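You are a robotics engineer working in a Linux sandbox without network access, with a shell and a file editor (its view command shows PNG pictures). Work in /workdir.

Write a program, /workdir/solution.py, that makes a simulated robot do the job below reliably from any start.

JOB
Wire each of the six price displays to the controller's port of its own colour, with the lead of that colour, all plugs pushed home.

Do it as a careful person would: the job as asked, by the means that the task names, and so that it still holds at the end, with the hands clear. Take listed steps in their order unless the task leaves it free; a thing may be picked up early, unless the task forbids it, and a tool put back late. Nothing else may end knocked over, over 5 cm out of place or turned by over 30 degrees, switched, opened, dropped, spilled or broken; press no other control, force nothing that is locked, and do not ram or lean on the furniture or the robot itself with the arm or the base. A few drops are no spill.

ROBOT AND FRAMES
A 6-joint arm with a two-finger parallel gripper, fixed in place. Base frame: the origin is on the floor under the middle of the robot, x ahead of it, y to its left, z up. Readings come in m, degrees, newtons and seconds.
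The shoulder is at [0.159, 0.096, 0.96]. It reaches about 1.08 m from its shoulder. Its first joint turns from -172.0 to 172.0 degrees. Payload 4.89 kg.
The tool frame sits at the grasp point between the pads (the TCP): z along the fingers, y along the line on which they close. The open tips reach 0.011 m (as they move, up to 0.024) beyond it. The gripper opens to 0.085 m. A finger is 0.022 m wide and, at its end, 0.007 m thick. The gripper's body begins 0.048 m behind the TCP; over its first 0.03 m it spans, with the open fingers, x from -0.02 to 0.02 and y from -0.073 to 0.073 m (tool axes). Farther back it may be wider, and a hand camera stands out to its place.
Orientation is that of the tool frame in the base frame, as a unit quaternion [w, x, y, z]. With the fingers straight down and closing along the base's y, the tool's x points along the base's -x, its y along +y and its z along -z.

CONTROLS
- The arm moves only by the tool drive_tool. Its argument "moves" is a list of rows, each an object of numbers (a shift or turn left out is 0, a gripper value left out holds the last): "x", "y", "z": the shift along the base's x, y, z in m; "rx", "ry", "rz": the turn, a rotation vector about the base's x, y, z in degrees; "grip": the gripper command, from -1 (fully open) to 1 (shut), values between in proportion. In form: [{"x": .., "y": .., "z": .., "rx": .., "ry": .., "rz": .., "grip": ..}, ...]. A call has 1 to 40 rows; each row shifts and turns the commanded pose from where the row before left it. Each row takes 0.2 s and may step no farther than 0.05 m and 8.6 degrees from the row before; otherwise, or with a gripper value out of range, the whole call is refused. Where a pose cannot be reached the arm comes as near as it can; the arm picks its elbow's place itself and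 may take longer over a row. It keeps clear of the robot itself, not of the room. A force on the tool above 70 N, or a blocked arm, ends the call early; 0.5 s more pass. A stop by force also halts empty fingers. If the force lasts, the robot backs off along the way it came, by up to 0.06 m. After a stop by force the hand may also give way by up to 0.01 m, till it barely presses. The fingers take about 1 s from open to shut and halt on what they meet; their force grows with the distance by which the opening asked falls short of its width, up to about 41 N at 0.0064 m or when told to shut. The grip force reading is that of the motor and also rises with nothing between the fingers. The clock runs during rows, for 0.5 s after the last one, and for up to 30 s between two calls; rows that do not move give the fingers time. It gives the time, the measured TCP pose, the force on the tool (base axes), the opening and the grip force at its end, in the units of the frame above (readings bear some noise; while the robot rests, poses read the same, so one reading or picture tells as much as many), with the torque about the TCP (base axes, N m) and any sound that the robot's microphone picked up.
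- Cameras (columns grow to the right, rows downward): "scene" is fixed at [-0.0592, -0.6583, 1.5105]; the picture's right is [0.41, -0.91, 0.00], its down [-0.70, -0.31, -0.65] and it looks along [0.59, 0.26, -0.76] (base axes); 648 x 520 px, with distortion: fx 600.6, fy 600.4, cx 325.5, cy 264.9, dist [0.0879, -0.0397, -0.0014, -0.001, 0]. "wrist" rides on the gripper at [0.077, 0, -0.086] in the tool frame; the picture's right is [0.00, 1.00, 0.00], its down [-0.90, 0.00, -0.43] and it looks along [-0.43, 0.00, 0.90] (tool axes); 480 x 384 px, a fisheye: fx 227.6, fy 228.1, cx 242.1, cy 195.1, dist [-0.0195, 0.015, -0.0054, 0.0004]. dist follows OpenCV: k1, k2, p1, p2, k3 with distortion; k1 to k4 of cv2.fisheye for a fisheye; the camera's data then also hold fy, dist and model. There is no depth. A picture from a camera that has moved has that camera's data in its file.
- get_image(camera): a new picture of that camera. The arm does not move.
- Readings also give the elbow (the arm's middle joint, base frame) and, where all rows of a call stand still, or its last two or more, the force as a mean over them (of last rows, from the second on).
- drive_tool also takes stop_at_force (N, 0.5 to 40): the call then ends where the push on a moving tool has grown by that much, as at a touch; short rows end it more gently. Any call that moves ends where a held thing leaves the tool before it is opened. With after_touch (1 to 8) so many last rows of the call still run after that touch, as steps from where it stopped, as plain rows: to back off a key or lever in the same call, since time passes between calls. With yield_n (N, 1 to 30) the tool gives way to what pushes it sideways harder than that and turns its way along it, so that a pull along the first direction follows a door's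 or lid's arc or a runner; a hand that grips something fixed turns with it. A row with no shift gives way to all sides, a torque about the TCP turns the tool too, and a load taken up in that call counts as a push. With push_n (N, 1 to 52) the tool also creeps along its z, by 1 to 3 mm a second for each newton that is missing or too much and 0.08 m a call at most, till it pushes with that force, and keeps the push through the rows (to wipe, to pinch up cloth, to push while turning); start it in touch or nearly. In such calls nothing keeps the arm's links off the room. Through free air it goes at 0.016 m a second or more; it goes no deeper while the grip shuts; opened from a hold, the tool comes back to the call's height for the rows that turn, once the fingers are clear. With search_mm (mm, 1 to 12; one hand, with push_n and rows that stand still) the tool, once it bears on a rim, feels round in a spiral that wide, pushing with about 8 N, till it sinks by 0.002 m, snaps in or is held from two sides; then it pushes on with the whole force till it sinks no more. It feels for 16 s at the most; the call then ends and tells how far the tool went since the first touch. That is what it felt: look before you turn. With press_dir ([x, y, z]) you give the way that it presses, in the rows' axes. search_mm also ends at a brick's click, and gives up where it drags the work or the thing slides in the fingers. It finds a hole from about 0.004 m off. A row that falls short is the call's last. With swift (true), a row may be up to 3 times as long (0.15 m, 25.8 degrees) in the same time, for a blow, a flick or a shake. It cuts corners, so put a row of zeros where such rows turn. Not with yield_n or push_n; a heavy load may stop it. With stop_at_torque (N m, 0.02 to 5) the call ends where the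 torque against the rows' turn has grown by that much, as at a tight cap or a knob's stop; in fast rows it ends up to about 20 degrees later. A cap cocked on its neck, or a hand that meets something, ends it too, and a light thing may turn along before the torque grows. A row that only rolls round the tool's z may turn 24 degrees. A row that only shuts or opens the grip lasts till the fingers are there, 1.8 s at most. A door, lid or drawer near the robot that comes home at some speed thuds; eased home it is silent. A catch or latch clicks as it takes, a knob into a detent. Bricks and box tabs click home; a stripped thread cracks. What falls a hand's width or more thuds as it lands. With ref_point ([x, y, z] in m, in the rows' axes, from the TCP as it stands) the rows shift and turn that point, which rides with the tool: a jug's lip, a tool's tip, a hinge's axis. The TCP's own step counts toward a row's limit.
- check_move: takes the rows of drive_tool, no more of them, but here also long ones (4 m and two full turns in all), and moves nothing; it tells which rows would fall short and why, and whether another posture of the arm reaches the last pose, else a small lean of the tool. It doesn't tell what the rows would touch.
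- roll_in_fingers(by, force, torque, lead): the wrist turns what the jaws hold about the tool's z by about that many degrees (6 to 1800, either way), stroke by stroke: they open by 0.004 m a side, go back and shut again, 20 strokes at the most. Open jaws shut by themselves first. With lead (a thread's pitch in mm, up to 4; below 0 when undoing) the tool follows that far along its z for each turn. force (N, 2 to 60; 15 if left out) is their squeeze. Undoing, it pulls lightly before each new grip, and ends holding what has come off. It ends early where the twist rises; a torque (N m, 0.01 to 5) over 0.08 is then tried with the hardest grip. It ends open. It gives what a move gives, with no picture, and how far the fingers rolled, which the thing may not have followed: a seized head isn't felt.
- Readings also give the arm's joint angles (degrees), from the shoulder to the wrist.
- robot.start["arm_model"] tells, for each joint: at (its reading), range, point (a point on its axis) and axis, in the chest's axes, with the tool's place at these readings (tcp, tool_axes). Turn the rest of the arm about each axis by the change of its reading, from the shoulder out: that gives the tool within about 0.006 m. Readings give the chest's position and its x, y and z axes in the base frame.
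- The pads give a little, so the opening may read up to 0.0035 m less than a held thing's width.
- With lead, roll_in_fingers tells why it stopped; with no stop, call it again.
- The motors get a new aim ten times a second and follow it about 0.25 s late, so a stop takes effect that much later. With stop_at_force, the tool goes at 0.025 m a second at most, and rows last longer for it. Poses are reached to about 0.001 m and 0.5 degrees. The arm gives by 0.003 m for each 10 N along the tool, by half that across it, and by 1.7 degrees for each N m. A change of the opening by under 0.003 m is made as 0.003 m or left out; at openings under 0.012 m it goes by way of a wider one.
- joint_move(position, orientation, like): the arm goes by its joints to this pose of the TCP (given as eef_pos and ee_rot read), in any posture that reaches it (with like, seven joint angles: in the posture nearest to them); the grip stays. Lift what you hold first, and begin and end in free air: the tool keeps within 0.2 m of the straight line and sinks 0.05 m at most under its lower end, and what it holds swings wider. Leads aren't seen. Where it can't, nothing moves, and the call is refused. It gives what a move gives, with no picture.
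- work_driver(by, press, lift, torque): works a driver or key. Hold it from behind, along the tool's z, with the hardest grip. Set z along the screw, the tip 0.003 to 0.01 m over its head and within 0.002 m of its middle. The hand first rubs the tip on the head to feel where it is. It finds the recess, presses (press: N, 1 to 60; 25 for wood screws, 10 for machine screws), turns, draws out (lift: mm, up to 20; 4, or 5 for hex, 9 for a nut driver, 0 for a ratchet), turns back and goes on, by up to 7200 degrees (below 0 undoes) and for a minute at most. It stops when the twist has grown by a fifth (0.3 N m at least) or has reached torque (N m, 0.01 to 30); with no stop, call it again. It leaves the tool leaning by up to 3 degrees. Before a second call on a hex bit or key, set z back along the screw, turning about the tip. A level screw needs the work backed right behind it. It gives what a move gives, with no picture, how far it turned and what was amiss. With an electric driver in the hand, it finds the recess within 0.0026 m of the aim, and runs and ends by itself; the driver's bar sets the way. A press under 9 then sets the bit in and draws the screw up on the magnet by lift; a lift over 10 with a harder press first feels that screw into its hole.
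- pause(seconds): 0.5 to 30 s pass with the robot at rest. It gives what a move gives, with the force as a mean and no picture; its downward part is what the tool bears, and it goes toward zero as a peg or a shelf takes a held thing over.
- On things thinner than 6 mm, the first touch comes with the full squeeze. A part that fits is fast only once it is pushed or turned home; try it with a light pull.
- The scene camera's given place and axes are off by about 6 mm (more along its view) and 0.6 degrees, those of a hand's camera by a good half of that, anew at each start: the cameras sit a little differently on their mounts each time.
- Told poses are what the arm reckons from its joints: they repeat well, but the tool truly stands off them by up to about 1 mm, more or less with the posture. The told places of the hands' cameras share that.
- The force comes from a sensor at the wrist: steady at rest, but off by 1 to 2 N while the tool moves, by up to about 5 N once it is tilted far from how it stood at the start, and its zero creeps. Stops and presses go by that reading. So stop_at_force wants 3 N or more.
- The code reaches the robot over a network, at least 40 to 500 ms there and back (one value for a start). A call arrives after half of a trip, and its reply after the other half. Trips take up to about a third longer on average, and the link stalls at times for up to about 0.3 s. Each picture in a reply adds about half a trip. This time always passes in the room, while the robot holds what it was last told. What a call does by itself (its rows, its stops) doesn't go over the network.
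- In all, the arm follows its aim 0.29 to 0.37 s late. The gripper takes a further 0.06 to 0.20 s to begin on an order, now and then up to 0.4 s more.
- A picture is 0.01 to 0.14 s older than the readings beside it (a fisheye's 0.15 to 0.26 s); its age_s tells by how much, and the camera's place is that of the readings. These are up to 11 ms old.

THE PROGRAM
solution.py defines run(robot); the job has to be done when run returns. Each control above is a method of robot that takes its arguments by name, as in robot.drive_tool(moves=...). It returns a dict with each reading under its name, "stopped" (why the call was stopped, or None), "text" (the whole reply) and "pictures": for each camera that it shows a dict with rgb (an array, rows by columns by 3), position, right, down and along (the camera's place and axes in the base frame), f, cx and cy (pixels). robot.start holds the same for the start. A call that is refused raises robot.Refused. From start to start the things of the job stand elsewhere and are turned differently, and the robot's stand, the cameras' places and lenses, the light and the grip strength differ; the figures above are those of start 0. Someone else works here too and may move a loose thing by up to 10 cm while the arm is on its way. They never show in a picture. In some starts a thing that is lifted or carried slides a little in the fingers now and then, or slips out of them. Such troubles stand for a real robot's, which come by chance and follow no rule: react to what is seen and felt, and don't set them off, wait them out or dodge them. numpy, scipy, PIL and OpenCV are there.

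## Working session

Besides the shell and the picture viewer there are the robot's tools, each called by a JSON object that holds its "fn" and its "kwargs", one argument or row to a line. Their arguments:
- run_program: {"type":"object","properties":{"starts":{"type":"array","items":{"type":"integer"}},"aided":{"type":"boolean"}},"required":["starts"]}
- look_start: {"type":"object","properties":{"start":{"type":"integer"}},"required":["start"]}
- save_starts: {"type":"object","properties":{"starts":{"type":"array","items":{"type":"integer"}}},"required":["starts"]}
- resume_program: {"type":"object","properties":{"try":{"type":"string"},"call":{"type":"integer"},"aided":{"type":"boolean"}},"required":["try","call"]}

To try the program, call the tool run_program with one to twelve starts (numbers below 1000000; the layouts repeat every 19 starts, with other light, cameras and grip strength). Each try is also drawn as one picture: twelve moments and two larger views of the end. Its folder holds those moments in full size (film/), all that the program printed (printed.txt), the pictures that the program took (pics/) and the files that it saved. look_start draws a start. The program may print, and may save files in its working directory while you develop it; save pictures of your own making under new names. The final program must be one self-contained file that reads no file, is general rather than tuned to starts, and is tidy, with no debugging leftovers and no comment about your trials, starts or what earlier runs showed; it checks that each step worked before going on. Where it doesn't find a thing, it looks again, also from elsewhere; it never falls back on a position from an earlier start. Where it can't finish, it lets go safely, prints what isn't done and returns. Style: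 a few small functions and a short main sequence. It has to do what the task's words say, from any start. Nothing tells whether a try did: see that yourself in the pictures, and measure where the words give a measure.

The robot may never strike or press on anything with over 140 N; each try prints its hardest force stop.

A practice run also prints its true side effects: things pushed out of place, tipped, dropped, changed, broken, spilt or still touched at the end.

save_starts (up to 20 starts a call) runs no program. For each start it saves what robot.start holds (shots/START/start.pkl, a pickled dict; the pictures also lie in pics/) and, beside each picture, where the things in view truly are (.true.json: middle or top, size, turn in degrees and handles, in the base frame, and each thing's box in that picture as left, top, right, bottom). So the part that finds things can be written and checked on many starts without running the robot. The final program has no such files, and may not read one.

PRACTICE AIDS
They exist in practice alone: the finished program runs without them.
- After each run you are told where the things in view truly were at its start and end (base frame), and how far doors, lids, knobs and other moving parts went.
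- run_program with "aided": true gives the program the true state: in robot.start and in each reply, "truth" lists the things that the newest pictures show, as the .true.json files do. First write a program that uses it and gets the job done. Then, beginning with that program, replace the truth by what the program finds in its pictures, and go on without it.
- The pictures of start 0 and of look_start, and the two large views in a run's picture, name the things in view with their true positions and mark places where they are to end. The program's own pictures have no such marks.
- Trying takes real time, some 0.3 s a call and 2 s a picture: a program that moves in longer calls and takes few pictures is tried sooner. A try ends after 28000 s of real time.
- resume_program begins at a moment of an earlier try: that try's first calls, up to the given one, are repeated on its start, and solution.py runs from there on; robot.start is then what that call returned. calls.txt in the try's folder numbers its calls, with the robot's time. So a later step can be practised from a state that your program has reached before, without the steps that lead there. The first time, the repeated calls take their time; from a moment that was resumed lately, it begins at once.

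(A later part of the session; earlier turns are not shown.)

```bash
cd /workdir; ls; ls -d */ ; ls tries 2>/dev/null | tail -12; cat dev/tail.py; cat dev/lg.py | head -60
```

```text
dev
pics
runs
shots
solution.py
start0
v
dev/
pics/
runs/
shots/
start0/
v/


# ---- development logging
import pickle as _pk, traceback as _tb
import builtins as _b
_print = _b.print
def print(*a):
    if "plug:" not in a: _print(*a)
_L = []; _S = {"hand": None, "calls": 0, "pic": 0, "mute": 0}
def _fmt(v):
    if isinstance(v, Plug): return f"<{v.colour[0]}{v.kind[0]} {np.round(v.pos*1000,1).tolist()} {np.round(v.att,1).tolist()} m{v.misfit:.2f}>"
    if isinstance(v, np.ndarray): return str(np.round(v*(1000 if v.size and abs(v).max()<.9 else 1),1).tolist())
    if isinstance(v, (list, tuple)): return "("+" ".join(_fmt(x) for x in v)+")"
    if isinstance(v, dict): return "{"+" ".join(_fmt(x) for x in v.values())+"}"
    if isinstance(v, (float, np.floating)): return f"{v:.3g}"
    if isinstance(v, View): return f"V{v.picture.get('n')}"
    if isinstance(v, (Hand, Table)): return ""
    return str(v)
def _note(*a):
    with open("log.txt", "a") as f: _print(f"{_S['calls']}|{_S['hand'].reply['t']:.0f}", *[_fmt(x) for x in a], file=f)
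def _wrapf(name, args=False, mute=False):
    if name not in globals(): return
    f = globals()[name]
    def g(*a, **k):
        _S["mute"] += mute
        try: r = f(*a, **k)
        except Trouble as e:
            _S["mute"] -= mute; _note(name, "TROUBLE", e); raise
        _S["mute"] -= mute
        if not _S["mute"]: _note(name, *([x for x in a if isinstance(x, (Plug, View))] if args else []), "->", r)
        return r
    globals()[name] = g
class _Robot:
    def __init__(s, r): s.r = r; s.start = r.start; s.Refused = r.Refused
    def drive_tool(s, **k):
        _S["calls"] += 1; r = s.r.drive_tool(**k); h = _S["hand"]; h.reply = r
        grip = k["moves"][0].get("grip"); _S.setdefault("pulls", []).append(np.linalg.norm(h.force - h.idle_force))
        if r["stopped"] or r.get("heard") or "push_n" in k or grip == 1:
            _note("   drive", "search" if "search_mm" in k else "push" if "push_n" in k else "", h.pos, np.round(h.att,1).tolist(), "F", np.round(np.array(r["force"]) @ attitude(h.frame[3]),1).tolist(), "open", r["opening"]*1000, r.get("heard") or "", (r["stopped"] or "")[16:50])
        return r
    def get_image(s, **k):
        _S["calls"] += 1; r = s.r.get_image(**k); h = _S["hand"]
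        p = r["pictures"][k["camera"]]; p["n"] = _S["calls"]
        _L.append(({a: b for a, b in p.items() if a != "rgb"}, {a: h.reply[a] for a in ("eef_pos", "ee_rot", "opening", "joint angles")}, cv2.imencode(".png", p["rgb"])[1]))
        return r
_init = Hand.__init__
def _i(s, r): _init(s, r); _S["hand"] = s
Hand.__init__ = _i
for _n in ("next_plug", "plan_tow", "see_held"): _wrapf(_n, mute=True)
_T = Table.__init__
def _t(s, v): _T(s, v); _note("survey ->", len(v))
Table.__init__ = _t
for _n in ("pick_up", "fit_plug", "inspect", "press_again", "topple", "push_home", "tow", "plug_in", "put_down", "untwist"): _wrapf(_n)
_insp = inspect
def inspect(hand):
    r = _insp(hand); _note("WIRED", " ".join(c[0] + k[0] for c, k in hand.wired)); return r
_ease = Hand.ease
def _e(s, pos, att=None, stride=0.01):
    _S["pulls"] = []; r = _ease(s, pos, att, stride); _note("   ease", "ok" if r else "CAUGHT", s.pos, f"lim{s.pull_limit}", " ".join(f"{x:.1f}" for x in _S["pulls"])); return r
Hand.ease = _e
for _n in ("crowding",): _wrapf(_n)
_run = run
def run(robot):
    try: _run(_Robot(robot))
    except Exception: print(_tb.format_exc()[-900:])
    h = _S["hand"]
    try: Table(look_along(h, *SURVEY_ROWS[0], HIGH, (0, -10, 0)))
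    except Exception: pass
    _note("end"); _pk.dump((h.frame, h.mount, h.base, _L), open("log.pkl", "wb"))
import sys,pickle,re,glob; sys.path.insert(0,'dev')
from main import *
from PIL import Image
np.set_printoptions(precision=3,suppress=True,linewidth=200)
class Fake:
    def __init__(s,base): s.start={"chest position":base,"arm_model":{"point":[np.zeros(3)]}}
class Log:
    def __init__(s,d):
        s.dir=d if d.startswith('runs') else glob.glob(f'runs/*{d.split("_")[0]}_start{d.split("_")[1]}')[0]
        s.frame,s.mount,s.base,L=pickle.load(open(s.dir+'/log.pkl','rb'))[:4]
        s.L={p['n']:(p,r,e) for p,r,e in L}; s.lines=open(s.dir+'/log.txt').read().split('\n')
    def pic(s,n):
        p,r,e=s.L[n]; return dict(p,rgb=cv2.imdecode(e,1))
    def hand(s,n):
        h=Hand(Fake(s.base)); h.frame,h.mount,h.reply=s.frame,s.mount,dict(s.L[n][1],force=np.zeros(3)); h.photo=lambda:s.pic(n); return h
    def view(s,n): return s.hand(n).look()
    def mosaic(s,ns,res=.002,x=(-.33,.05),y=(-.42,.42)):
        xs,ys=np.arange(x[1],x[0],-res),np.arange(y[1],y[0],-res); G=grid(xs,ys,[TABLE+.004]).reshape(len(xs),len(ys),3)
        best=np.full(G.shape[:2],9.); out=np.zeros(G.shape,np.uint8)
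        for n in ns:
            v=View(s.pic(n),s.frame,s.mount); uv=v.project(G); d=np.linalg.norm((G-v.pos)[...,:2],axis=-1)+5*((uv[...,1]<1)|(uv[...,1]>290)|(np.linalg.norm(uv-v.centre,axis=-1)>235))
            m=(d<best)&(d<5); out[m]=v.sample(v.picture['rgb'],G)[m]; best=np.minimum(best,d)
        return out
def tile(ims,cols,out):
    H,W=max(i.shape[0] for i in ims),max(i.shape[1] for i in ims); o=np.zeros((H*-(-len(ims)//cols),W*cols,3),np.uint8)
    for k,i in enumerate(ims): o[k//cols*H:k//cols*H+i.shape[0],k%cols*W:k%cols*W+i.shape[1]]=i
    Image.fromarray(o).save(out)
def label(im,t):
    im=np.ascontiguousarray(im); cv2.putText(im,t,(3,im.shape[0]-5),0,.45,(0,0,0),3); cv2.putText(im,t,(3,im.shape[0]-5),0,.45,(255,255,255),1); return im
def outline(im,v,pl,k=1,col=(255,255,255)):
    for part in pl.parts(): cv2.polylines(im,[cv2.convexHull(((v.project(part)+.5)*k*8-4).astype(np.int32))],True,col,1,cv2.LINE_AA,3)
def parse(t):
    m=re.search(r'<(\w)(\w) \[(.*?)\] \[(.*?)\] m(.*?)>',t); c=[c for c in COLOURS if c[0]==m[1]][0]
    return Plug(c,'flat' if m[2]=='f' else 'round',np.array(eval(m[3]))/1000,np.array(eval(m[4])),float(m[5]))
if __name__=='__main__':
    ims=[]
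    for d in sys.argv[2:]:
        g=Log(d); N=sorted(g.L); k=0
        for i,l in enumerate(g.lines):
            if ' survey ->' in l:
                n=int(l.split('|')[0]); k+=1
                if k<=int(sys.argv[1]): ims.append(label(g.mosaic([m for m in N if m<=n][-4:],.0018,(-.3,.03),(-.39,.39)),f'{d} {n} '+(re.search(r'<(\w\w)',g.lines[i+1]) or ['',''])[1]))
    tile(ims,3,'v/a.png')
```

```bash
cd /workdir; ls runs | tail -12; ls runs/*027_start23; ls runs/*027_start23/film; tail -32 runs/*027_start23/log.txt
```

```text
021_start5
021_start6
025_start4
026_start4
027_start119
027_start144
027_start21
027_start22
027_start23
027_start28
027_start34
027_start38
calls.txt
film
film.png
log.pkl
log.txt
pics
printed.txt
solution.py
00_0s.png
01_53s.png
02_97s.png
03_161s.png
04_262s.png
05_404s.png
06_671s.png
07_827s.png
08_1019s.png
09_1254s.png
10_1543s.png
11_1877s.png
944|1754 crowding -> (0 0)
947|1760    ease ok [-86.8, 291.6, 4.9] lim2.0 0.4 0.6
949|1763    drive  [-86.6, 292.1, -9.7] (8 5.1 -0.3) F (-0.1 -1.2 -0.6) open 16  
949|1763 pick_up -> <of [1.2, -0.0, -20.5] [0.0, -5.1, 0.0] m0.05>
950|1765    ease ok [-99.4, 290.4, -3.9] lim2.0 0.5
954|1772    ease ok [-99.4, 290.2, 49.9] lim2.0 0.3 0.7 0.6 0.5
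973|1806    ease ok [-116.8, 18.3, 45.6] lim2.0 0.2 0.1 0.8 0.8 0.3 0.5 0.7 0.3 0.1 0.6 0.3 0.5 0.4 0.6 0.3 0.5 0.7 0.1 0.5
974|1806 see_held -> <of [3.1, 0.1, -20.6] [0.0, -5.1, 0.0] m0.09>
980|1817    ease ok [-37.6, 17.3, 40.1] lim2.0 0.8 0.5 0.4 0.3 0.8 0.7
982|1820    ease ok [-32.9, 16.6, 20.5] lim2.0 0.8 0.5
983|1826    drive search [-18.7, 17.1, 21.3] (0 3.6 0.2) F (-2.2 -0.7 -0.3) open 16 snap : it sank and bears again, or is h
984|1828    drive push [-18.3, 17.2, 21.6] (0 2.9 0.2) F (-21.4 -2.7 4.6) open 16  
984|1828 push_home -> True
984|1828 plug_in -> None
988|1836    ease ok [-18.2, 17.4, 70.0] lim2.0 0.8 0.5
993|1846    ease ok [-18.1, 17.2, 159.9] lim2.0 0.3 0.4 0.9 0.2
1005|1861 fit_plug -> <rf [-13.3, 51.2, 0.0] [0.1, 0.0, 0.0] m0.03>
1005|1861 fit_plug -> <rr [-13.7, 297.4, 0.0] [2.7, 0.0, 0.0] m0.03>
1005|1861 fit_plug -> <yf [-13.5, 83.6, 0.0] [3.9, 0.0, 0.0] m0.04>
1005|1861 fit_plug -> <yr [-13.9, 148.9, 0.0] [3.4, 0.0, 0.0] m0.03>
1005|1861 fit_plug -> <gf [-12.9, -51.6, 0.0] [-0.4, 0.0, 0.0] m0.03>
1005|1861 fit_plug -> <gr [-13.7, -150.7, 0.0] [1.7, 0.0, 0.0] m0.03>
1005|1861 fit_plug -> <br [-13.7, -224.5, 0.0] [1.2, 0.0, 0.0] m0.02>
1005|1861 fit_plug -> <bf [-13.2, -84.9, 0.0] [-0.0, 0.0, 0.0] m0.03>
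1005|1861 fit_plug -> <pr [-13.5, -298.0, 0.0] [0.0, 0.0, 0.0] m0.02>
1005|1861 fit_plug -> <pf [-13.1, -17.2, 0.0] [-0.2, 0.0, 0.0] m0.04>
1005|1861 fit_plug -> <or [-13.3, 224.0, 0.0] [-0.3, 0.0, 0.0] m0.03>
1005|1861 fit_plug -> <of [-13.3, 17.1, 0.0] [-0.0, 0.0, 0.0] m0.04>
1005|1861 inspect -> ()
1005|1861 WIRED rf rr yf yr gf gr br bf pr pf or of
1014|1876 survey -> 4
1014|1876 end
```

View /workdir/runs/027_start23/film.png

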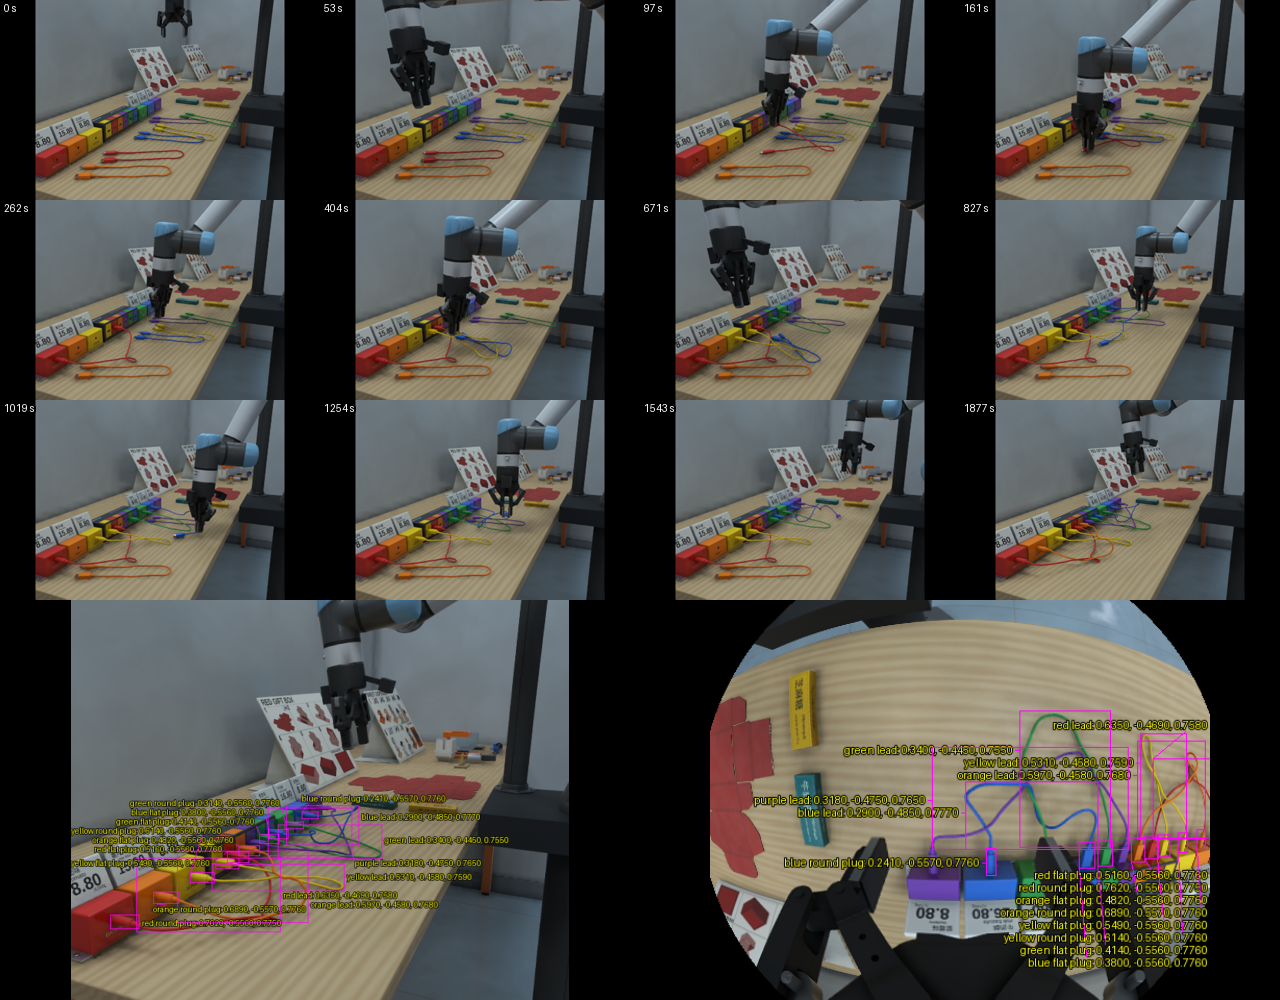

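```bash
cd /workdir; for d in runs/027_* runs/021_*; do echo $d $(grep -B14 'WIRED' $d/log.txt | tail -15 | grep fit_plug | sed -E 's/.*<(..) \[([-0-9.]+), [-0-9.]+, [-0-9.]+\] \[([-0-9.]+),.*/\1:\2\/\3/'); done; cat dev/t7.py
```

```text
runs/027_start119 yf:-13.5/-0.5 yr:-13.9/-0.3 pf:-13.2/-0.1 pr:-13.7/-0.4 gf:-12.9/-1.3 gr:-13.9/-0.0 br:-13.1/0.2 bf:-13.0/0.8 rf:-13.1/-0.7 rr:-13.0/0.6 or:-14.1/0.7 of:-13.4/-0.9
runs/027_start144 pf:-13.6/-0.4 pr:-13.8/-4.0 br:-13.2/-0.8 bf:-13.8/1.2 rf:-13.1/-0.1 rr:-13.8/3.2 yf:-13.5/-1.1 yr:-13.7/-0.1 gf:-12.9/-1.1 gr:-13.6/-0.4 of:-13.3/-0.2 or:-13.6/-0.3
runs/027_start21 br:-13.9/0.2 bf:-13.8/1.9 rf:-13.9/-1.0 rr:-13.4/1.9 or:-13.1/0.2 of:-13.6/-0.1 yf:-13.4/-0.7 yr:-13.8/-0.2 gf:-13.2/-0.7 gr:-14.0/1.0 pr:-13.9/-0.2 pf:-13.3/-0.2
runs/027_start22 pf:-13.0/0.1 pr:-13.5/-0.4 br:-13.5/-1.7 bf:-13.0/0.4 or:-13.2/0.1 of:-13.2/-0.6 rf:-13.1/-0.1 rr:-13.5/-0.0 yf:-13.2/-0.7 yr:-13.6/-0.3 gr:-13.5/-3.0 gf:-13.0/-0.6
runs/027_start23 rf:-13.3/0.1 rr:-13.7/2.7 yf:-13.5/3.9 yr:-13.9/3.4 gf:-12.9/-0.4 gr:-13.7/1.7 br:-13.7/1.2 bf:-13.2/-0.0 pr:-13.5/0.0 pf:-13.1/-0.2 or:-13.3/-0.3 of:-13.3/-0.0
runs/027_start28 yf:-13.5/-0.7 yr:-13.8/0.4 gf:-12.9/-0.7 gr:-13.7/-0.5 pf:-13.1/-0.3 pr:-14.2/-0.1 br:-13.6/-0.0 bf:-13.3/0.8 or:-13.6/1.6 of:-13.7/-0.5 rf:-13.0/0.2 rr:-13.5/0.1
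runs/027_start34 pf:-13.1/0.3 pr:-13.9/-0.9 br:-13.3/0.0 bf:-13.3/0.5 or:-13.4/1.1 of:-13.3/-0.3 rf:-13.2/-0.3 rr:-13.3/0.7 yf:-13.2/-1.2 yr:-13.6/0.9 gr:-14.0/-0.8 gf:-12.8/0.6
runs/027_start38 pf:-13.2/-0.4 pr:-13.9/-0.2 rr:-13.9/1.6 rf:-13.1/-0.7 gf:-13.3/-1.1 gr:-13.8/-0.3 yf:-13.4/-0.4 yr:-13.3/-0.5 bf:-13.2/0.7 br:-13.6/0.0 or:-13.4/-0.3 of:-13.6/-0.5
runs/021_start13 br:-14.0/-0.8 bf:-12.9/0.5 or:-13.5/0.7 of:-13.4/-0.0 rf:-13.0/0.6 rr:-13.8/0.6 yf:-13.2/0.0 yr:-13.7/-0.4 pf:-13.1/-0.6 pr:-14.0/0.1 gf:-12.8/-1.2 gr:-13.7/-0.2
runs/021_start14 yf:-13.3/-1.0 yr:-13.6/-0.1 gf:-12.9/-0.0 gr:-13.7/-0.4 pf:-12.8/-0.1 pr:-13.6/-0.2 br:-13.3/-0.3 bf:-13.0/0.8 or:-13.6/0.2 of:-13.2/-0.5 rf:-13.2/0.4 rr:-13.6/0.7
runs/021_start16 br:-13.3/-0.2 bf:-12.9/0.5 or:-13.5/0.3 of:-13.4/-0.5 rf:-13.4/0.6 rr:-13.9/-0.1 yf:-13.5/-0.6 yr:-13.6/0.5 pf:-13.1/0.2 pr:-13.6/-1.7 gf:-12.7/-0.9 gr:-14.0/-0.4
runs/021_start17 yf:-13.3/-0.7 yr:-14.2/-0.6 pf:-13.2/-0.8 pr:-13.5/-0.5 gf:-13.2/0.3 gr:-13.5/-0.5 br:-13.6/0.2 bf:-13.0/0.7 or:-13.9/-0.1 of:-13.3/-0.1 rf:-13.3/-0.2 rr:-13.7/0.6
runs/021_start18 br:-13.4/-0.2 bf:-13.3/0.7 rf:-13.2/0.7 rr:-14.1/1.7 or:-13.9/-0.3 of:-13.4/-0.6 yf:-13.6/-0.6 yr:-13.9/0.1 pf:-13.5/-0.3 pr:-13.4/0.1 gf:-12.8/-0.7 gr:-13.4/-0.1
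runs/021_start19 pf:-13.2/0.2 pr:-13.7/-0.3 rr:-13.6/0.7 br:-13.6/-0.8 bf:-13.2/0.9 rf:-13.3/-0.7 or:-13.5/0.5 of:-13.6/-0.1 yf:-13.6/-0.9 yr:-13.8/-0.4 gf:-13.2/-1.3 gr:-13.7/-0.0
runs/021_start34 pf:-13.4/-0.5 rr:-14.2/1.7 yf:-14.5/-0.8 yr:-14.9/-0.1 gf:-13.4/-0.6 gr:-13.4/-0.7 br:-13.3/-0.1 bf:-13.2/0.9
runs/021_start4 rf:-13.5/0.4 rr:-13.9/2.0 yf:-13.5/-0.2 yr:-14.1/3.7 gf:-13.3/-0.7 gr:-13.9/1.5 br:-13.4/-0.2 pr:-13.7/-0.5 pf:-13.3/-0.0 or:-13.8/-0.1 of:-13.6/0.0 bf:-13.1/0.5
runs/021_start5 yf:-13.3/-0.8 yr:-13.7/0.2 pf:-13.3/0.1 pr:-13.5/-0.5 gf:-12.7/0.1 gr:-13.5/-0.3 br:-13.6/0.0 bf:-13.1/0.6 or:-13.7/1.7 of:-13.5/-0.5 rf:-13.2/-0.3 rr:-13.3/0.7
runs/021_start6 br:-13.2/0.4 bf:-13.5/0.1 rf:-13.3/-0.2 rr:-13.3/0.0 yf:-13.2/-0.3 yr:-13.7/0.1 pf:-13.2/-0.5 pr:-14.0/-2.0 gf:-13.0/-0.6 gr:-13.9/0.4 or:-13.6/-0.2 of:-13.4/-0.1
import sys; sys.path.insert(0,'dev')
from lg import *
ims=[]
for a in sys.argv[1:]:
    d,ns=a.split(':'); g=Log(d)
    for n in ns.split(','):
        n=int(n); im=g.pic(n)['rgb']; ims.append(label(cv2.resize(im[130:330,140:340],None,fx=2,fy=2,interpolation=cv2.INTER_CUBIC),f'{d} {n}'))
tile(ims,3,'v/a.png')
```

```bash
cd /workdir; cat dev/main.py dev/tail.py > solution.py; cmp solution.py dev/sol027.py && echo same
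```

```text
same
```

{"fn": "run_program", "kwargs": {
  "starts": [210,215,216,217,219,221,222,223,225,226,227]
}}

```text
start 210: the program ran to its end; ended at 1150 s after 705 calls; force stops 0; side effects: none; picture: runs/028_start210/film.png
truly, at the start (base frame, m): red lead middle [0.639, -0.415, 0.743]; red flat plug middle [0.682, -0.529, 0.745], turned -169.0 degrees; red round plug middle [0.638, -0.537, 0.746], turned -169.0 degrees; orange lead middle [0.619, -0.301, 0.74]; orange flat plug middle [0.631, -0.421, 0.745], turned 176.0 degrees; orange round plug middle [0.587, -0.418, 0.746], turned 175.0 degrees; yellow lead middle [0.401, -0.379, 0.742]; yellow flat plug middle [0.468, -0.479, 0.745], turned -156.0 degrees; yellow round plug middle [0.428, -0.497, 0.746], turned -156.0 degrees; green lead middle [0.2, -0.354, 0.742]; green flat plug middle [0.232, -0.471, 0.745], turned -175.0 degrees; green round plug middle [0.189, -0.475, 0.746], turned -175.0 degrees; blue lead middle [0.5, -0.43, 0.742]; blue flat plug middle [0.539, -0.544, 0.745], turned -172.0 degrees; blue round plug middle [0.495, -0.551, 0.746], turned -172.0 degrees; purple lead middle [0.322, -0.43, 0.742]
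truly, at the end (base frame, m): red lead middle [0.643, -0.516, 0.759]; red flat plug middle [0.516, -0.606, 0.776], turned 180.0 degrees; red round plug middle [0.763, -0.607, 0.776], turned 0.0 degrees; orange lead middle [0.584, -0.516, 0.76]; orange flat plug middle [0.482, -0.606, 0.776], turned 180.0 degrees; orange round plug middle [0.689, -0.607, 0.776], turned 180.0 degrees; yellow lead middle [0.599, -0.498, 0.759]; yellow flat plug middle [0.55, -0.606, 0.776], turned 180.0 degrees; yellow round plug middle [0.615, -0.607, 0.776], turned 180.0 degrees; green lead middle [0.367, -0.49, 0.759]; green flat plug middle [0.414, -0.606, 0.776], turned -180.0 degrees; green round plug middle [0.315, -0.607, 0.776], turned -180.0 degrees; blue lead middle [0.313, -0.493, 0.758]; blue flat plug middle [0.38, -0.606, 0.776], turned -180.0 degrees; blue round plug middle [0.241, -0.607, 0.776], turned 180.0 degrees; purple lead middle [0.309, -0.515, 0.758]

start 215: the program ran to its end; ended at 1202 s after 668 calls; force stops 0; side effects: none; picture: runs/028_start215/film.png
truly, at the start (base frame, m): red lead middle [0.613, -0.485, 0.742]; red flat plug middle [0.567, -0.597, 0.745], turned 147.0 degrees; red round plug middle [0.53, -0.574, 0.746], turned 147.0 degrees; orange lead middle [0.71, -0.433, 0.742]; orange flat plug middle [0.694, -0.553, 0.745], turned 162.0 degrees; orange round plug middle [0.652, -0.54, 0.746], turned 162.0 degrees; yellow lead middle [0.35, -0.479, 0.742]; yellow flat plug middle [0.331, -0.598, 0.745], turned 162.0 degrees; yellow round plug middle [0.289, -0.585, 0.746], turned 160.0 degrees; green lead middle [0.189, -0.421, 0.743]; green flat plug middle [0.124, -0.521, 0.745], turned 142.0 degrees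; green round plug middle [0.09, -0.493, 0.746], turned 140.0 degrees; blue lead middle [0.388, -0.441, 0.744]; blue flat plug middle [0.414, -0.56, 0.745], turned -176.0 degrees; blue round plug middle [0.372, -0.56, 0.746], turned 175.0 degrees; purple lead middle [0.21, -0.474, 0.743]
truly, at the end (base frame, m): red lead middle [0.539, -0.576, 0.758]; red flat plug middle [0.416, -0.656, 0.776], turned 180.0 degrees; red round plug middle [0.663, -0.657, 0.776], turned 180.0 degrees; orange lead middle [0.484, -0.573, 0.764]; orange flat plug middle [0.382, -0.657, 0.776], turned 180.0 degrees; orange round plug middle [0.589, -0.657, 0.776], turned -180.0 degrees; yellow lead middle [0.503, -0.55, 0.757]; yellow flat plug middle [0.45, -0.656, 0.776], turned 180.0 degrees; yellow round plug middle [0.515, -0.657, 0.776], turned -180.0 degrees; green lead middle [0.268, -0.557, 0.764]; green flat plug middle [0.314, -0.657, 0.776], turned -180.0 degrees; green round plug middle [0.215, -0.657, 0.776], turned 180.0 degrees; blue lead middle [0.253, -0.587, 0.77]; blue flat plug middle [0.28, -0.656, 0.776], turned -180.0 degrees; blue round plug middle [0.141, -0.657, 0.776], turned 180.0 degrees; purple lead middle [0.231, -0.596, 0.765]

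start 216: the program ran to its end; ended at 1631 s after 821 calls; force stops 0; side effects: none; picture: runs/028_start216/film.png
truly, at the start (base frame, m): red lead middle [0.59, -0.45, 0.742]; red flat plug middle [0.668, -0.543, 0.745], turned -150.0 degrees; red round plug middle [0.63, -0.565, 0.746], turned -150.0 degrees; orange lead middle [0.77, -0.505, 0.742]; orange flat plug middle [0.789, -0.625, 0.745], turned 179.0 degrees; orange round plug middle [0.745, -0.624, 0.746], turned 179.0 degrees; yellow lead middle [0.457, -0.48, 0.743]; yellow flat plug middle [0.409, -0.591, 0.745], turned 145.0 degrees; yellow round plug middle [0.372, -0.566, 0.746], turned 148.0 degrees; green lead middle [0.192, -0.401, 0.742]; green flat plug middle [0.247, -0.509, 0.746], turned -164.0 degrees; green round plug middle [0.205, -0.522, 0.746], turned -163.0 degrees; blue lead middle [0.459, -0.446, 0.744]; blue flat plug middle [0.509, -0.555, 0.745], turned -171.0 degrees; blue round plug middle [0.463, -0.569, 0.746], turned -167.0 degrees; purple lead middle [0.295, -0.48, 0.742]
truly, at the end (base frame, m): red lead middle [0.639, -0.577, 0.756]; red flat plug middle [0.516, -0.656, 0.776], turned 180.0 degrees; red round plug middle [0.763, -0.657, 0.776], turned -180.0 degrees; orange lead middle [0.587, -0.569, 0.759]; orange flat plug middle [0.482, -0.656, 0.777], turned 180.0 degrees; orange round plug middle [0.689, -0.657, 0.776], turned -179.0 degrees; yellow lead middle [0.587, -0.539, 0.762]; yellow flat plug middle [0.55, -0.656, 0.776], turned 0.0 degrees; yellow round plug middle [0.615, -0.657, 0.776], turned 0.0 degrees; green lead middle [0.372, -0.54, 0.768]; green flat plug middle [0.414, -0.656, 0.776], turned 180.0 degrees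; green round plug middle [0.315, -0.657, 0.776], turned -180.0 degrees; blue lead middle [0.307, -0.555, 0.765]; blue flat plug middle [0.38, -0.656, 0.776], turned 180.0 degrees; blue round plug middle [0.241, -0.657, 0.775], turned -180.0 degrees; purple lead middle [0.304, -0.565, 0.778]

start 217: the program ran to its end; ended at 1453 s after 959 calls; force stops 0; side effects: none; picture: runs/028_start217/film.png
truly, at the start (base frame, m): red lead middle [0.69, -0.341, 0.743]; red flat plug middle [0.652, -0.452, 0.745], turned 156.0 degrees; red round plug middle [0.614, -0.44, 0.746], turned 150.0 degrees; orange lead middle [0.733, -0.343, 0.743]; orange flat plug middle [0.746, -0.463, 0.745], turned 176.0 degrees; orange round plug middle [0.702, -0.461, 0.746], turned 174.0 degrees; yellow lead middle [0.416, -0.315, 0.744]; yellow flat plug middle [0.475, -0.419, 0.746], turned -165.0 degrees; yellow round plug middle [0.421, -0.442, 0.746], turned -169.0 degrees; green lead middle [0.136, -0.389, 0.742]; green flat plug middle [0.156, -0.508, 0.745], turned 179.0 degrees; green round plug middle [0.112, -0.508, 0.746], turned 179.0 degrees; blue lead middle [0.481, -0.389, 0.742]; blue flat plug middle [0.502, -0.523, 0.745], turned -176.0 degrees; blue round plug middle [0.442, -0.487, 0.746], turned -174.0 degrees; purple lead middle [0.375, -0.341, 0.744]
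truly, at the end (base frame, m): red lead middle [0.646, -0.493, 0.761]; red flat plug middle [0.516, -0.556, 0.776], turned 179.0 degrees; red round plug middle [0.763, -0.557, 0.776], turned -180.0 degrees; orange lead middle [0.583, -0.468, 0.76]; orange flat plug middle [0.482, -0.556, 0.776], turned 180.0 degrees; orange round plug middle [0.689, -0.557, 0.776], turned -180.0 degrees; yellow lead middle [0.572, -0.447, 0.754]; yellow flat plug middle [0.55, -0.556, 0.776], turned 180.0 degrees; yellow round plug middle [0.615, -0.557, 0.776], turned -180.0 degrees; green lead middle [0.416, -0.501, 0.756]; green flat plug middle [0.414, -0.556, 0.776], turned -180.0 degrees; green round plug middle [0.315, -0.557, 0.776], turned 179.0 degrees; blue lead middle [0.281, -0.517, 0.758]; blue flat plug middle [0.38, -0.556, 0.776], turned -179.0 degrees; blue round plug middle [0.241, -0.557, 0.777], turned -179.0 degrees; purple lead middle [0.335, -0.521, 0.764]

start 219: the program ran to its end; ended at 1315 s after 876 calls; force stops 0; side effects: none; picture: runs/028_start219/film.png
truly, at the start (base frame, m): red lead middle [0.288, 0.71, 0.744]; red flat plug middle [0.412, 0.705, 0.745], turned -99.0 degrees; red round plug middle [0.399, 0.666, 0.746], turned -102.0 degrees; orange lead middle [0.201, 0.733, 0.74]; orange flat plug middle [0.315, 0.769, 0.745], turned -82.0 degrees; orange round plug middle [0.319, 0.74, 0.746], turned -76.0 degrees; yellow lead middle [0.326, 0.44, 0.742]; yellow flat plug middle [0.433, 0.495, 0.745], turned -73.0 degrees; yellow round plug middle [0.446, 0.453, 0.746], turned -73.0 degrees; green lead middle [0.301, 0.213, 0.742]; green flat plug middle [0.412, 0.26, 0.745], turned -78.0 degrees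; green round plug middle [0.422, 0.217, 0.746], turned -78.0 degrees; blue lead middle [0.357, 0.655, 0.742]; blue flat plug middle [0.468, 0.606, 0.745], turned -125.0 degrees; blue round plug middle [0.442, 0.57, 0.746], turned -123.0 degrees; purple lead middle [0.313, 0.305, 0.742]
truly, at the end (base frame, m): red lead middle [0.434, 0.689, 0.758]; red flat plug middle [0.506, 0.567, 0.776], turned -93.0 degrees; red round plug middle [0.506, 0.813, 0.776], turned -90.0 degrees; orange lead middle [0.412, 0.61, 0.766]; orange flat plug middle [0.506, 0.532, 0.776], turned -90.0 degrees; orange round plug middle [0.506, 0.739, 0.776], turned -89.0 degrees; yellow lead middle [0.397, 0.645, 0.758]; yellow flat plug middle [0.506, 0.6, 0.776], turned -90.0 degrees; yellow round plug middle [0.506, 0.665, 0.776], turned -90.0 degrees; green lead middle [0.391, 0.413, 0.755]; green flat plug middle [0.506, 0.464, 0.776], turned -90.0 degrees; green round plug middle [0.507, 0.365, 0.776], turned -90.0 degrees; blue lead middle [0.395, 0.374, 0.758]; blue flat plug middle [0.506, 0.43, 0.777], turned -90.0 degrees; blue round plug middle [0.506, 0.291, 0.776], turned -90.0 degrees; purple lead middle [0.414, 0.356, 0.759]

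start 221: the program ran to its end; ended at 1293 s after 831 calls; force stops 0; side effects: none; picture: runs/028_start221/film.png
truly, at the start (base frame, m): red lead middle [0.57, -0.5, 0.742]; red flat plug middle [0.603, -0.617, 0.745], turned -175.0 degrees; red round plug middle [0.559, -0.621, 0.746], turned -175.0 degrees; orange lead middle [0.716, -0.461, 0.742]; orange flat plug middle [0.719, -0.582, 0.745], turned 171.0 degrees; orange round plug middle [0.675, -0.575, 0.746], turned 171.0 degrees; yellow lead middle [0.296, -0.443, 0.742]; yellow flat plug middle [0.356, -0.548, 0.745], turned -160.0 degrees; yellow round plug middle [0.315, -0.563, 0.746], turned -160.0 degrees; green lead middle [0.198, -0.4, 0.744]; green flat plug middle [0.178, -0.52, 0.746], turned 155.0 degrees; green round plug middle [0.136, -0.504, 0.746], turned 167.0 degrees; blue lead middle [0.399, -0.474, 0.742]; blue flat plug middle [0.477, -0.567, 0.745], turned -150.0 degrees; blue round plug middle [0.439, -0.589, 0.746], turned -150.0 degrees; purple lead middle [0.222, -0.426, 0.743]
truly, at the end (base frame, m): red lead middle [0.586, -0.574, 0.76]; red flat plug middle [0.466, -0.656, 0.776], turned 180.0 degrees; red round plug middle [0.713, -0.657, 0.776], turned 180.0 degrees; orange lead middle [0.543, -0.577, 0.762]; orange flat plug middle [0.432, -0.656, 0.776], turned 180.0 degrees; orange round plug middle [0.639, -0.657, 0.776], turned -179.0 degrees; yellow lead middle [0.551, -0.548, 0.759]; yellow flat plug middle [0.5, -0.656, 0.776], turned 180.0 degrees; yellow round plug middle [0.565, -0.657, 0.776], turned 180.0 degrees; green lead middle [0.296, -0.554, 0.769]; green flat plug middle [0.364, -0.656, 0.776], turned 180.0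 degrees; green round plug middle [0.265, -0.657, 0.776], turned -2.0 degrees; blue lead middle [0.266, -0.552, 0.755]; blue flat plug middle [0.33, -0.656, 0.775], turned -180.0 degrees; blue round plug middle [0.191, -0.657, 0.776], turned -180.0 degrees; purple lead middle [0.26, -0.564, 0.763]

start 222: the program ran to its end; ended at 1467 s after 924 calls; force stops 0; side effects: none; picture: runs/028_start222/film.png
truly, at the start (base frame, m): red lead middle [0.57, -0.411, 0.742]; red flat plug middle [0.621, -0.521, 0.745], turned -166.0 degrees; red round plug middle [0.578, -0.532, 0.746], turned -166.0 degrees; orange lead middle [0.655, -0.37, 0.742]; orange flat plug middle [0.722, -0.471, 0.745], turned -157.0 degrees; orange round plug middle [0.681, -0.489, 0.746], turned -157.0 degrees; yellow lead middle [0.367, -0.324, 0.742]; yellow flat plug middle [0.387, -0.443, 0.746], turned 179.0 degrees; yellow round plug middle [0.343, -0.443, 0.746], turned 179.0 degrees; green lead middle [0.152, -0.334, 0.742]; green flat plug middle [0.138, -0.455, 0.745], turned 163.0 degrees; green round plug middle [0.096, -0.442, 0.746], turned 163.0 degrees; blue lead middle [0.412, -0.396, 0.742]; blue flat plug middle [0.434, -0.496, 0.745], turned -150.0 degrees; blue round plug middle [0.396, -0.518, 0.746], turned -150.0 degrees; purple lead middle [0.267, -0.395, 0.742]
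truly, at the end (base frame, m): red lead middle [0.574, -0.484, 0.767]; red flat plug middle [0.466, -0.557, 0.776], turned -180.0 degrees; red round plug middle [0.713, -0.556, 0.775], turned -179.0 degrees; orange lead middle [0.539, -0.482, 0.758]; orange flat plug middle [0.432, -0.556, 0.776], turned 180.0 degrees; orange round plug middle [0.639, -0.557, 0.776], turned -179.0 degrees; yellow lead middle [0.548, -0.447, 0.758]; yellow flat plug middle [0.5, -0.556, 0.776], turned 180.0 degrees; yellow round plug middle [0.565, -0.557, 0.776], turned -180.0 degrees; green lead middle [0.317, -0.44, 0.759]; green flat plug middle [0.364, -0.556, 0.776], turned -180.0 degrees; green round plug middle [0.265, -0.557, 0.776], turned -180.0 degrees; blue lead middle [0.285, -0.452, 0.754]; blue flat plug middle [0.33, -0.556, 0.776], turned -179.0 degrees; blue round plug middle [0.191, -0.556, 0.775], turned 179.0 degrees; purple lead middle [0.258, -0.465, 0.758]

start 223: the program ran to its end; ended at 1410 s after 844 calls; force stops 0; side effects: none; picture: runs/028_start223/film.png
truly, at the start (base frame, m): red lead middle [0.591, -0.45, 0.742]; red flat plug middle [0.638, -0.562, 0.745], turned -167.0 degrees; red round plug middle [0.596, -0.572, 0.746], turned -167.0 degrees; orange lead middle [0.73, -0.381, 0.742]; orange flat plug middle [0.782, -0.49, 0.745], turned -165.0 degrees; orange round plug middle [0.74, -0.502, 0.746], turned -165.0 degrees; yellow lead middle [0.49, -0.406, 0.744]; yellow flat plug middle [0.458, -0.524, 0.745], turned 153.0 degrees; yellow round plug middle [0.42, -0.502, 0.746], turned 154.0 degrees; green lead middle [0.187, -0.375, 0.742]; green flat plug middle [0.203, -0.49, 0.745], turned 180.0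 degrees; green round plug middle [0.186, -0.497, 0.746], turned -175.0 degrees; blue lead middle [0.529, -0.44, 0.742]; blue flat plug middle [0.552, -0.558, 0.745], turned -176.0 degrees; blue round plug middle [0.51, -0.559, 0.746], turned 173.0 degrees; purple lead middle [0.262, -0.367, 0.742]
truly, at the end (base frame, m): red lead middle [0.635, -0.525, 0.761]; red flat plug middle [0.516, -0.606, 0.776], turned 180.0 degrees; red round plug middle [0.763, -0.607, 0.776], turned -180.0 degrees; orange lead middle [0.591, -0.53, 0.761]; orange flat plug middle [0.482, -0.606, 0.776], turned 180.0 degrees; orange round plug middle [0.689, -0.607, 0.776], turned -179.0 degrees; yellow lead middle [0.599, -0.498, 0.76]; yellow flat plug middle [0.55, -0.607, 0.776], turned 180.0 degrees; yellow round plug middle [0.615, -0.607, 0.776], turned 180.0 degrees; green lead middle [0.361, -0.49, 0.758]; green flat plug middle [0.414, -0.606, 0.776], turned -180.0 degrees; green round plug middle [0.315, -0.607, 0.776], turned 180.0 degrees; blue lead middle [0.318, -0.493, 0.757]; blue flat plug middle [0.38, -0.606, 0.776], turned -180.0 degrees; blue round plug middle [0.241, -0.607, 0.776], turned 180.0 degrees; purple lead middle [0.308, -0.516, 0.765]

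start 225: the program ran to its end; ended at 1136 s after 739 calls; force stops 0; side effects: none; picture: runs/028_start225/film.png
truly, at the start (base frame, m): red lead middle [0.523, -0.38, 0.742]; red flat plug middle [0.527, -0.501, 0.745], turned 172.0 degrees; red round plug middle [0.484, -0.494, 0.746], turned 172.0 degrees; orange lead middle [0.675, -0.381, 0.742]; orange flat plug middle [0.625, -0.491, 0.745], turned 145.0 degrees; orange round plug middle [0.589, -0.466, 0.746], turned 145.0 degrees; yellow lead middle [0.335, -0.356, 0.742]; yellow flat plug middle [0.333, -0.477, 0.745], turned 169.0 degrees; yellow round plug middle [0.29, -0.469, 0.746], turned 169.0 degrees; green lead middle [0.137, -0.323, 0.742]; green flat plug middle [0.123, -0.443, 0.745], turned 163.0 degrees; green round plug middle [0.081, -0.431, 0.746], turned 163.0 degrees; blue lead middle [0.457, -0.348, 0.742]; blue flat plug middle [0.444, -0.468, 0.745], turned 163.0 degrees; blue round plug middle [0.402, -0.456, 0.746], turned 163.0 degrees; purple lead middle [0.202, -0.374, 0.742]
truly, at the end (base frame, m): red lead middle [0.536, -0.473, 0.76]; red flat plug middle [0.416, -0.556, 0.776], turned 179.0 degrees; red round plug middle [0.663, -0.557, 0.776], turned -180.0 degrees; orange lead middle [0.493, -0.476, 0.761]; orange flat plug middle [0.382, -0.556, 0.776], turned 179.0 degrees; orange round plug middle [0.589, -0.557, 0.776], turned -180.0 degrees; yellow lead middle [0.5, -0.448, 0.759]; yellow flat plug middle [0.45, -0.556, 0.776], turned 180.0 degrees; yellow round plug middle [0.515, -0.557, 0.776], turned 180.0 degrees; green lead middle [0.268, -0.44, 0.758]; green flat plug middle [0.314, -0.556, 0.776], turned -180.0 degrees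; green round plug middle [0.215, -0.557, 0.776], turned 180.0 degrees; blue lead middle [0.225, -0.446, 0.754]; blue flat plug middle [0.28, -0.556, 0.776], turned -180.0 degrees; blue round plug middle [0.141, -0.557, 0.776], turned 180.0 degrees; purple lead middle [0.208, -0.468, 0.759]

start 226: the program ran to its end; ended at 1206 s after 764 calls; force stops 0; side effects: none; picture: runs/028_start226/film.png
truly, at the start (base frame, m): red lead middle [0.669, -0.444, 0.742]; red flat plug middle [0.635, -0.56, 0.745], turned 154.0 degrees; red round plug middle [0.596, -0.541, 0.746], turned 154.0 degrees; orange lead middle [0.756, -0.361, 0.742]; orange flat plug middle [0.779, -0.48, 0.745], turned -179.0 degrees; orange round plug middle [0.735, -0.481, 0.746], turned -179.0 degrees; yellow lead middle [0.363, -0.427, 0.742]; yellow flat plug middle [0.412, -0.535, 0.745], turned -161.0 degrees; yellow round plug middle [0.371, -0.55, 0.746], turned -161.0 degrees; green lead middle [0.134, -0.363, 0.742]; green flat plug middle [0.217, -0.451, 0.745], turned -147.0 degrees; green round plug middle [0.18, -0.475, 0.746], turned -147.0 degrees; blue lead middle [0.48, -0.433, 0.742]; blue flat plug middle [0.544, -0.535, 0.745], turned -159.0 degrees; blue round plug middle [0.503, -0.552, 0.746], turned -159.0 degrees; purple lead middle [0.293, -0.361, 0.742]
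truly, at the end (base frame, m): red lead middle [0.637, -0.521, 0.765]; red flat plug middle [0.516, -0.606, 0.776], turned 180.0 degrees; red round plug middle [0.763, -0.607, 0.776], turned 180.0 degrees; orange lead middle [0.58, -0.523, 0.765]; orange flat plug middle [0.482, -0.607, 0.776], turned 180.0 degrees; orange round plug middle [0.689, -0.607, 0.776], turned -180.0 degrees; yellow lead middle [0.588, -0.497, 0.755]; yellow flat plug middle [0.55, -0.606, 0.776], turned 180.0 degrees; yellow round plug middle [0.615, -0.607, 0.776], turned -180.0 degrees; green lead middle [0.363, -0.49, 0.757]; green flat plug middle [0.414, -0.607, 0.776], turned -180.0 degrees; green round plug middle [0.315, -0.607, 0.776], turned 180.0 degrees; blue lead middle [0.31, -0.493, 0.758]; blue flat plug middle [0.38, -0.606, 0.776], turned -180.0 degrees; blue round plug middle [0.241, -0.607, 0.776], turned 180.0 degrees; purple lead middle [0.309, -0.515, 0.758]

start 227: the program ran to its end; ended at 1498 s after 837 calls; force stops 0; side effects: none; picture: runs/028_start227/film.png
truly, at the start (base frame, m): red lead middle [0.702, -0.382, 0.743]; red flat plug middle [0.667, -0.499, 0.745], turned 153.0 degrees; red round plug middle [0.622, -0.474, 0.746], turned 150.0 degrees; orange lead middle [0.634, -0.45, 0.742]; orange flat plug middle [0.637, -0.57, 0.745], turned 169.0 degrees; orange round plug middle [0.593, -0.565, 0.746], turned 172.0 degrees; yellow lead middle [0.437, -0.389, 0.742]; yellow flat plug middle [0.437, -0.51, 0.745], turned 170.0 degrees; yellow round plug middle [0.393, -0.502, 0.746], turned 170.0 degrees; green lead middle [0.185, -0.331, 0.742]; green flat plug middle [0.232, -0.443, 0.745], turned -168.0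 degrees; green round plug middle [0.189, -0.452, 0.746], turned -168.0 degrees; blue lead middle [0.56, -0.411, 0.742]; blue flat plug middle [0.519, -0.525, 0.745], turned 147.0 degrees; blue round plug middle [0.482, -0.501, 0.746], turned 147.0 degrees; purple lead middle [0.366, -0.452, 0.742]
truly, at the end (base frame, m): red lead middle [0.607, -0.525, 0.758]; red flat plug middle [0.516, -0.607, 0.776], turned -180.0 degrees; red round plug middle [0.762, -0.606, 0.776], turned -178.0 degrees; orange lead middle [0.588, -0.519, 0.755]; orange flat plug middle [0.482, -0.606, 0.776], turned 180.0 degrees; orange round plug middle [0.689, -0.607, 0.776], turned -180.0 degrees; yellow lead middle [0.602, -0.499, 0.758]; yellow flat plug middle [0.55, -0.606, 0.776], turned 180.0 degrees; yellow round plug middle [0.615, -0.607, 0.776], turned -180.0 degrees; green lead middle [0.367, -0.49, 0.758]; green flat plug middle [0.414, -0.607, 0.776], turned -180.0 degrees; green round plug middle [0.315, -0.607, 0.776], turned 180.0 degrees; blue lead middle [0.311, -0.493, 0.755]; blue flat plug middle [0.38, -0.606, 0.776], turned 180.0 degrees; blue round plug middle [0.241, -0.607, 0.776], turned 180.0 degrees; purple lead middle [0.306, -0.514, 0.76]
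```

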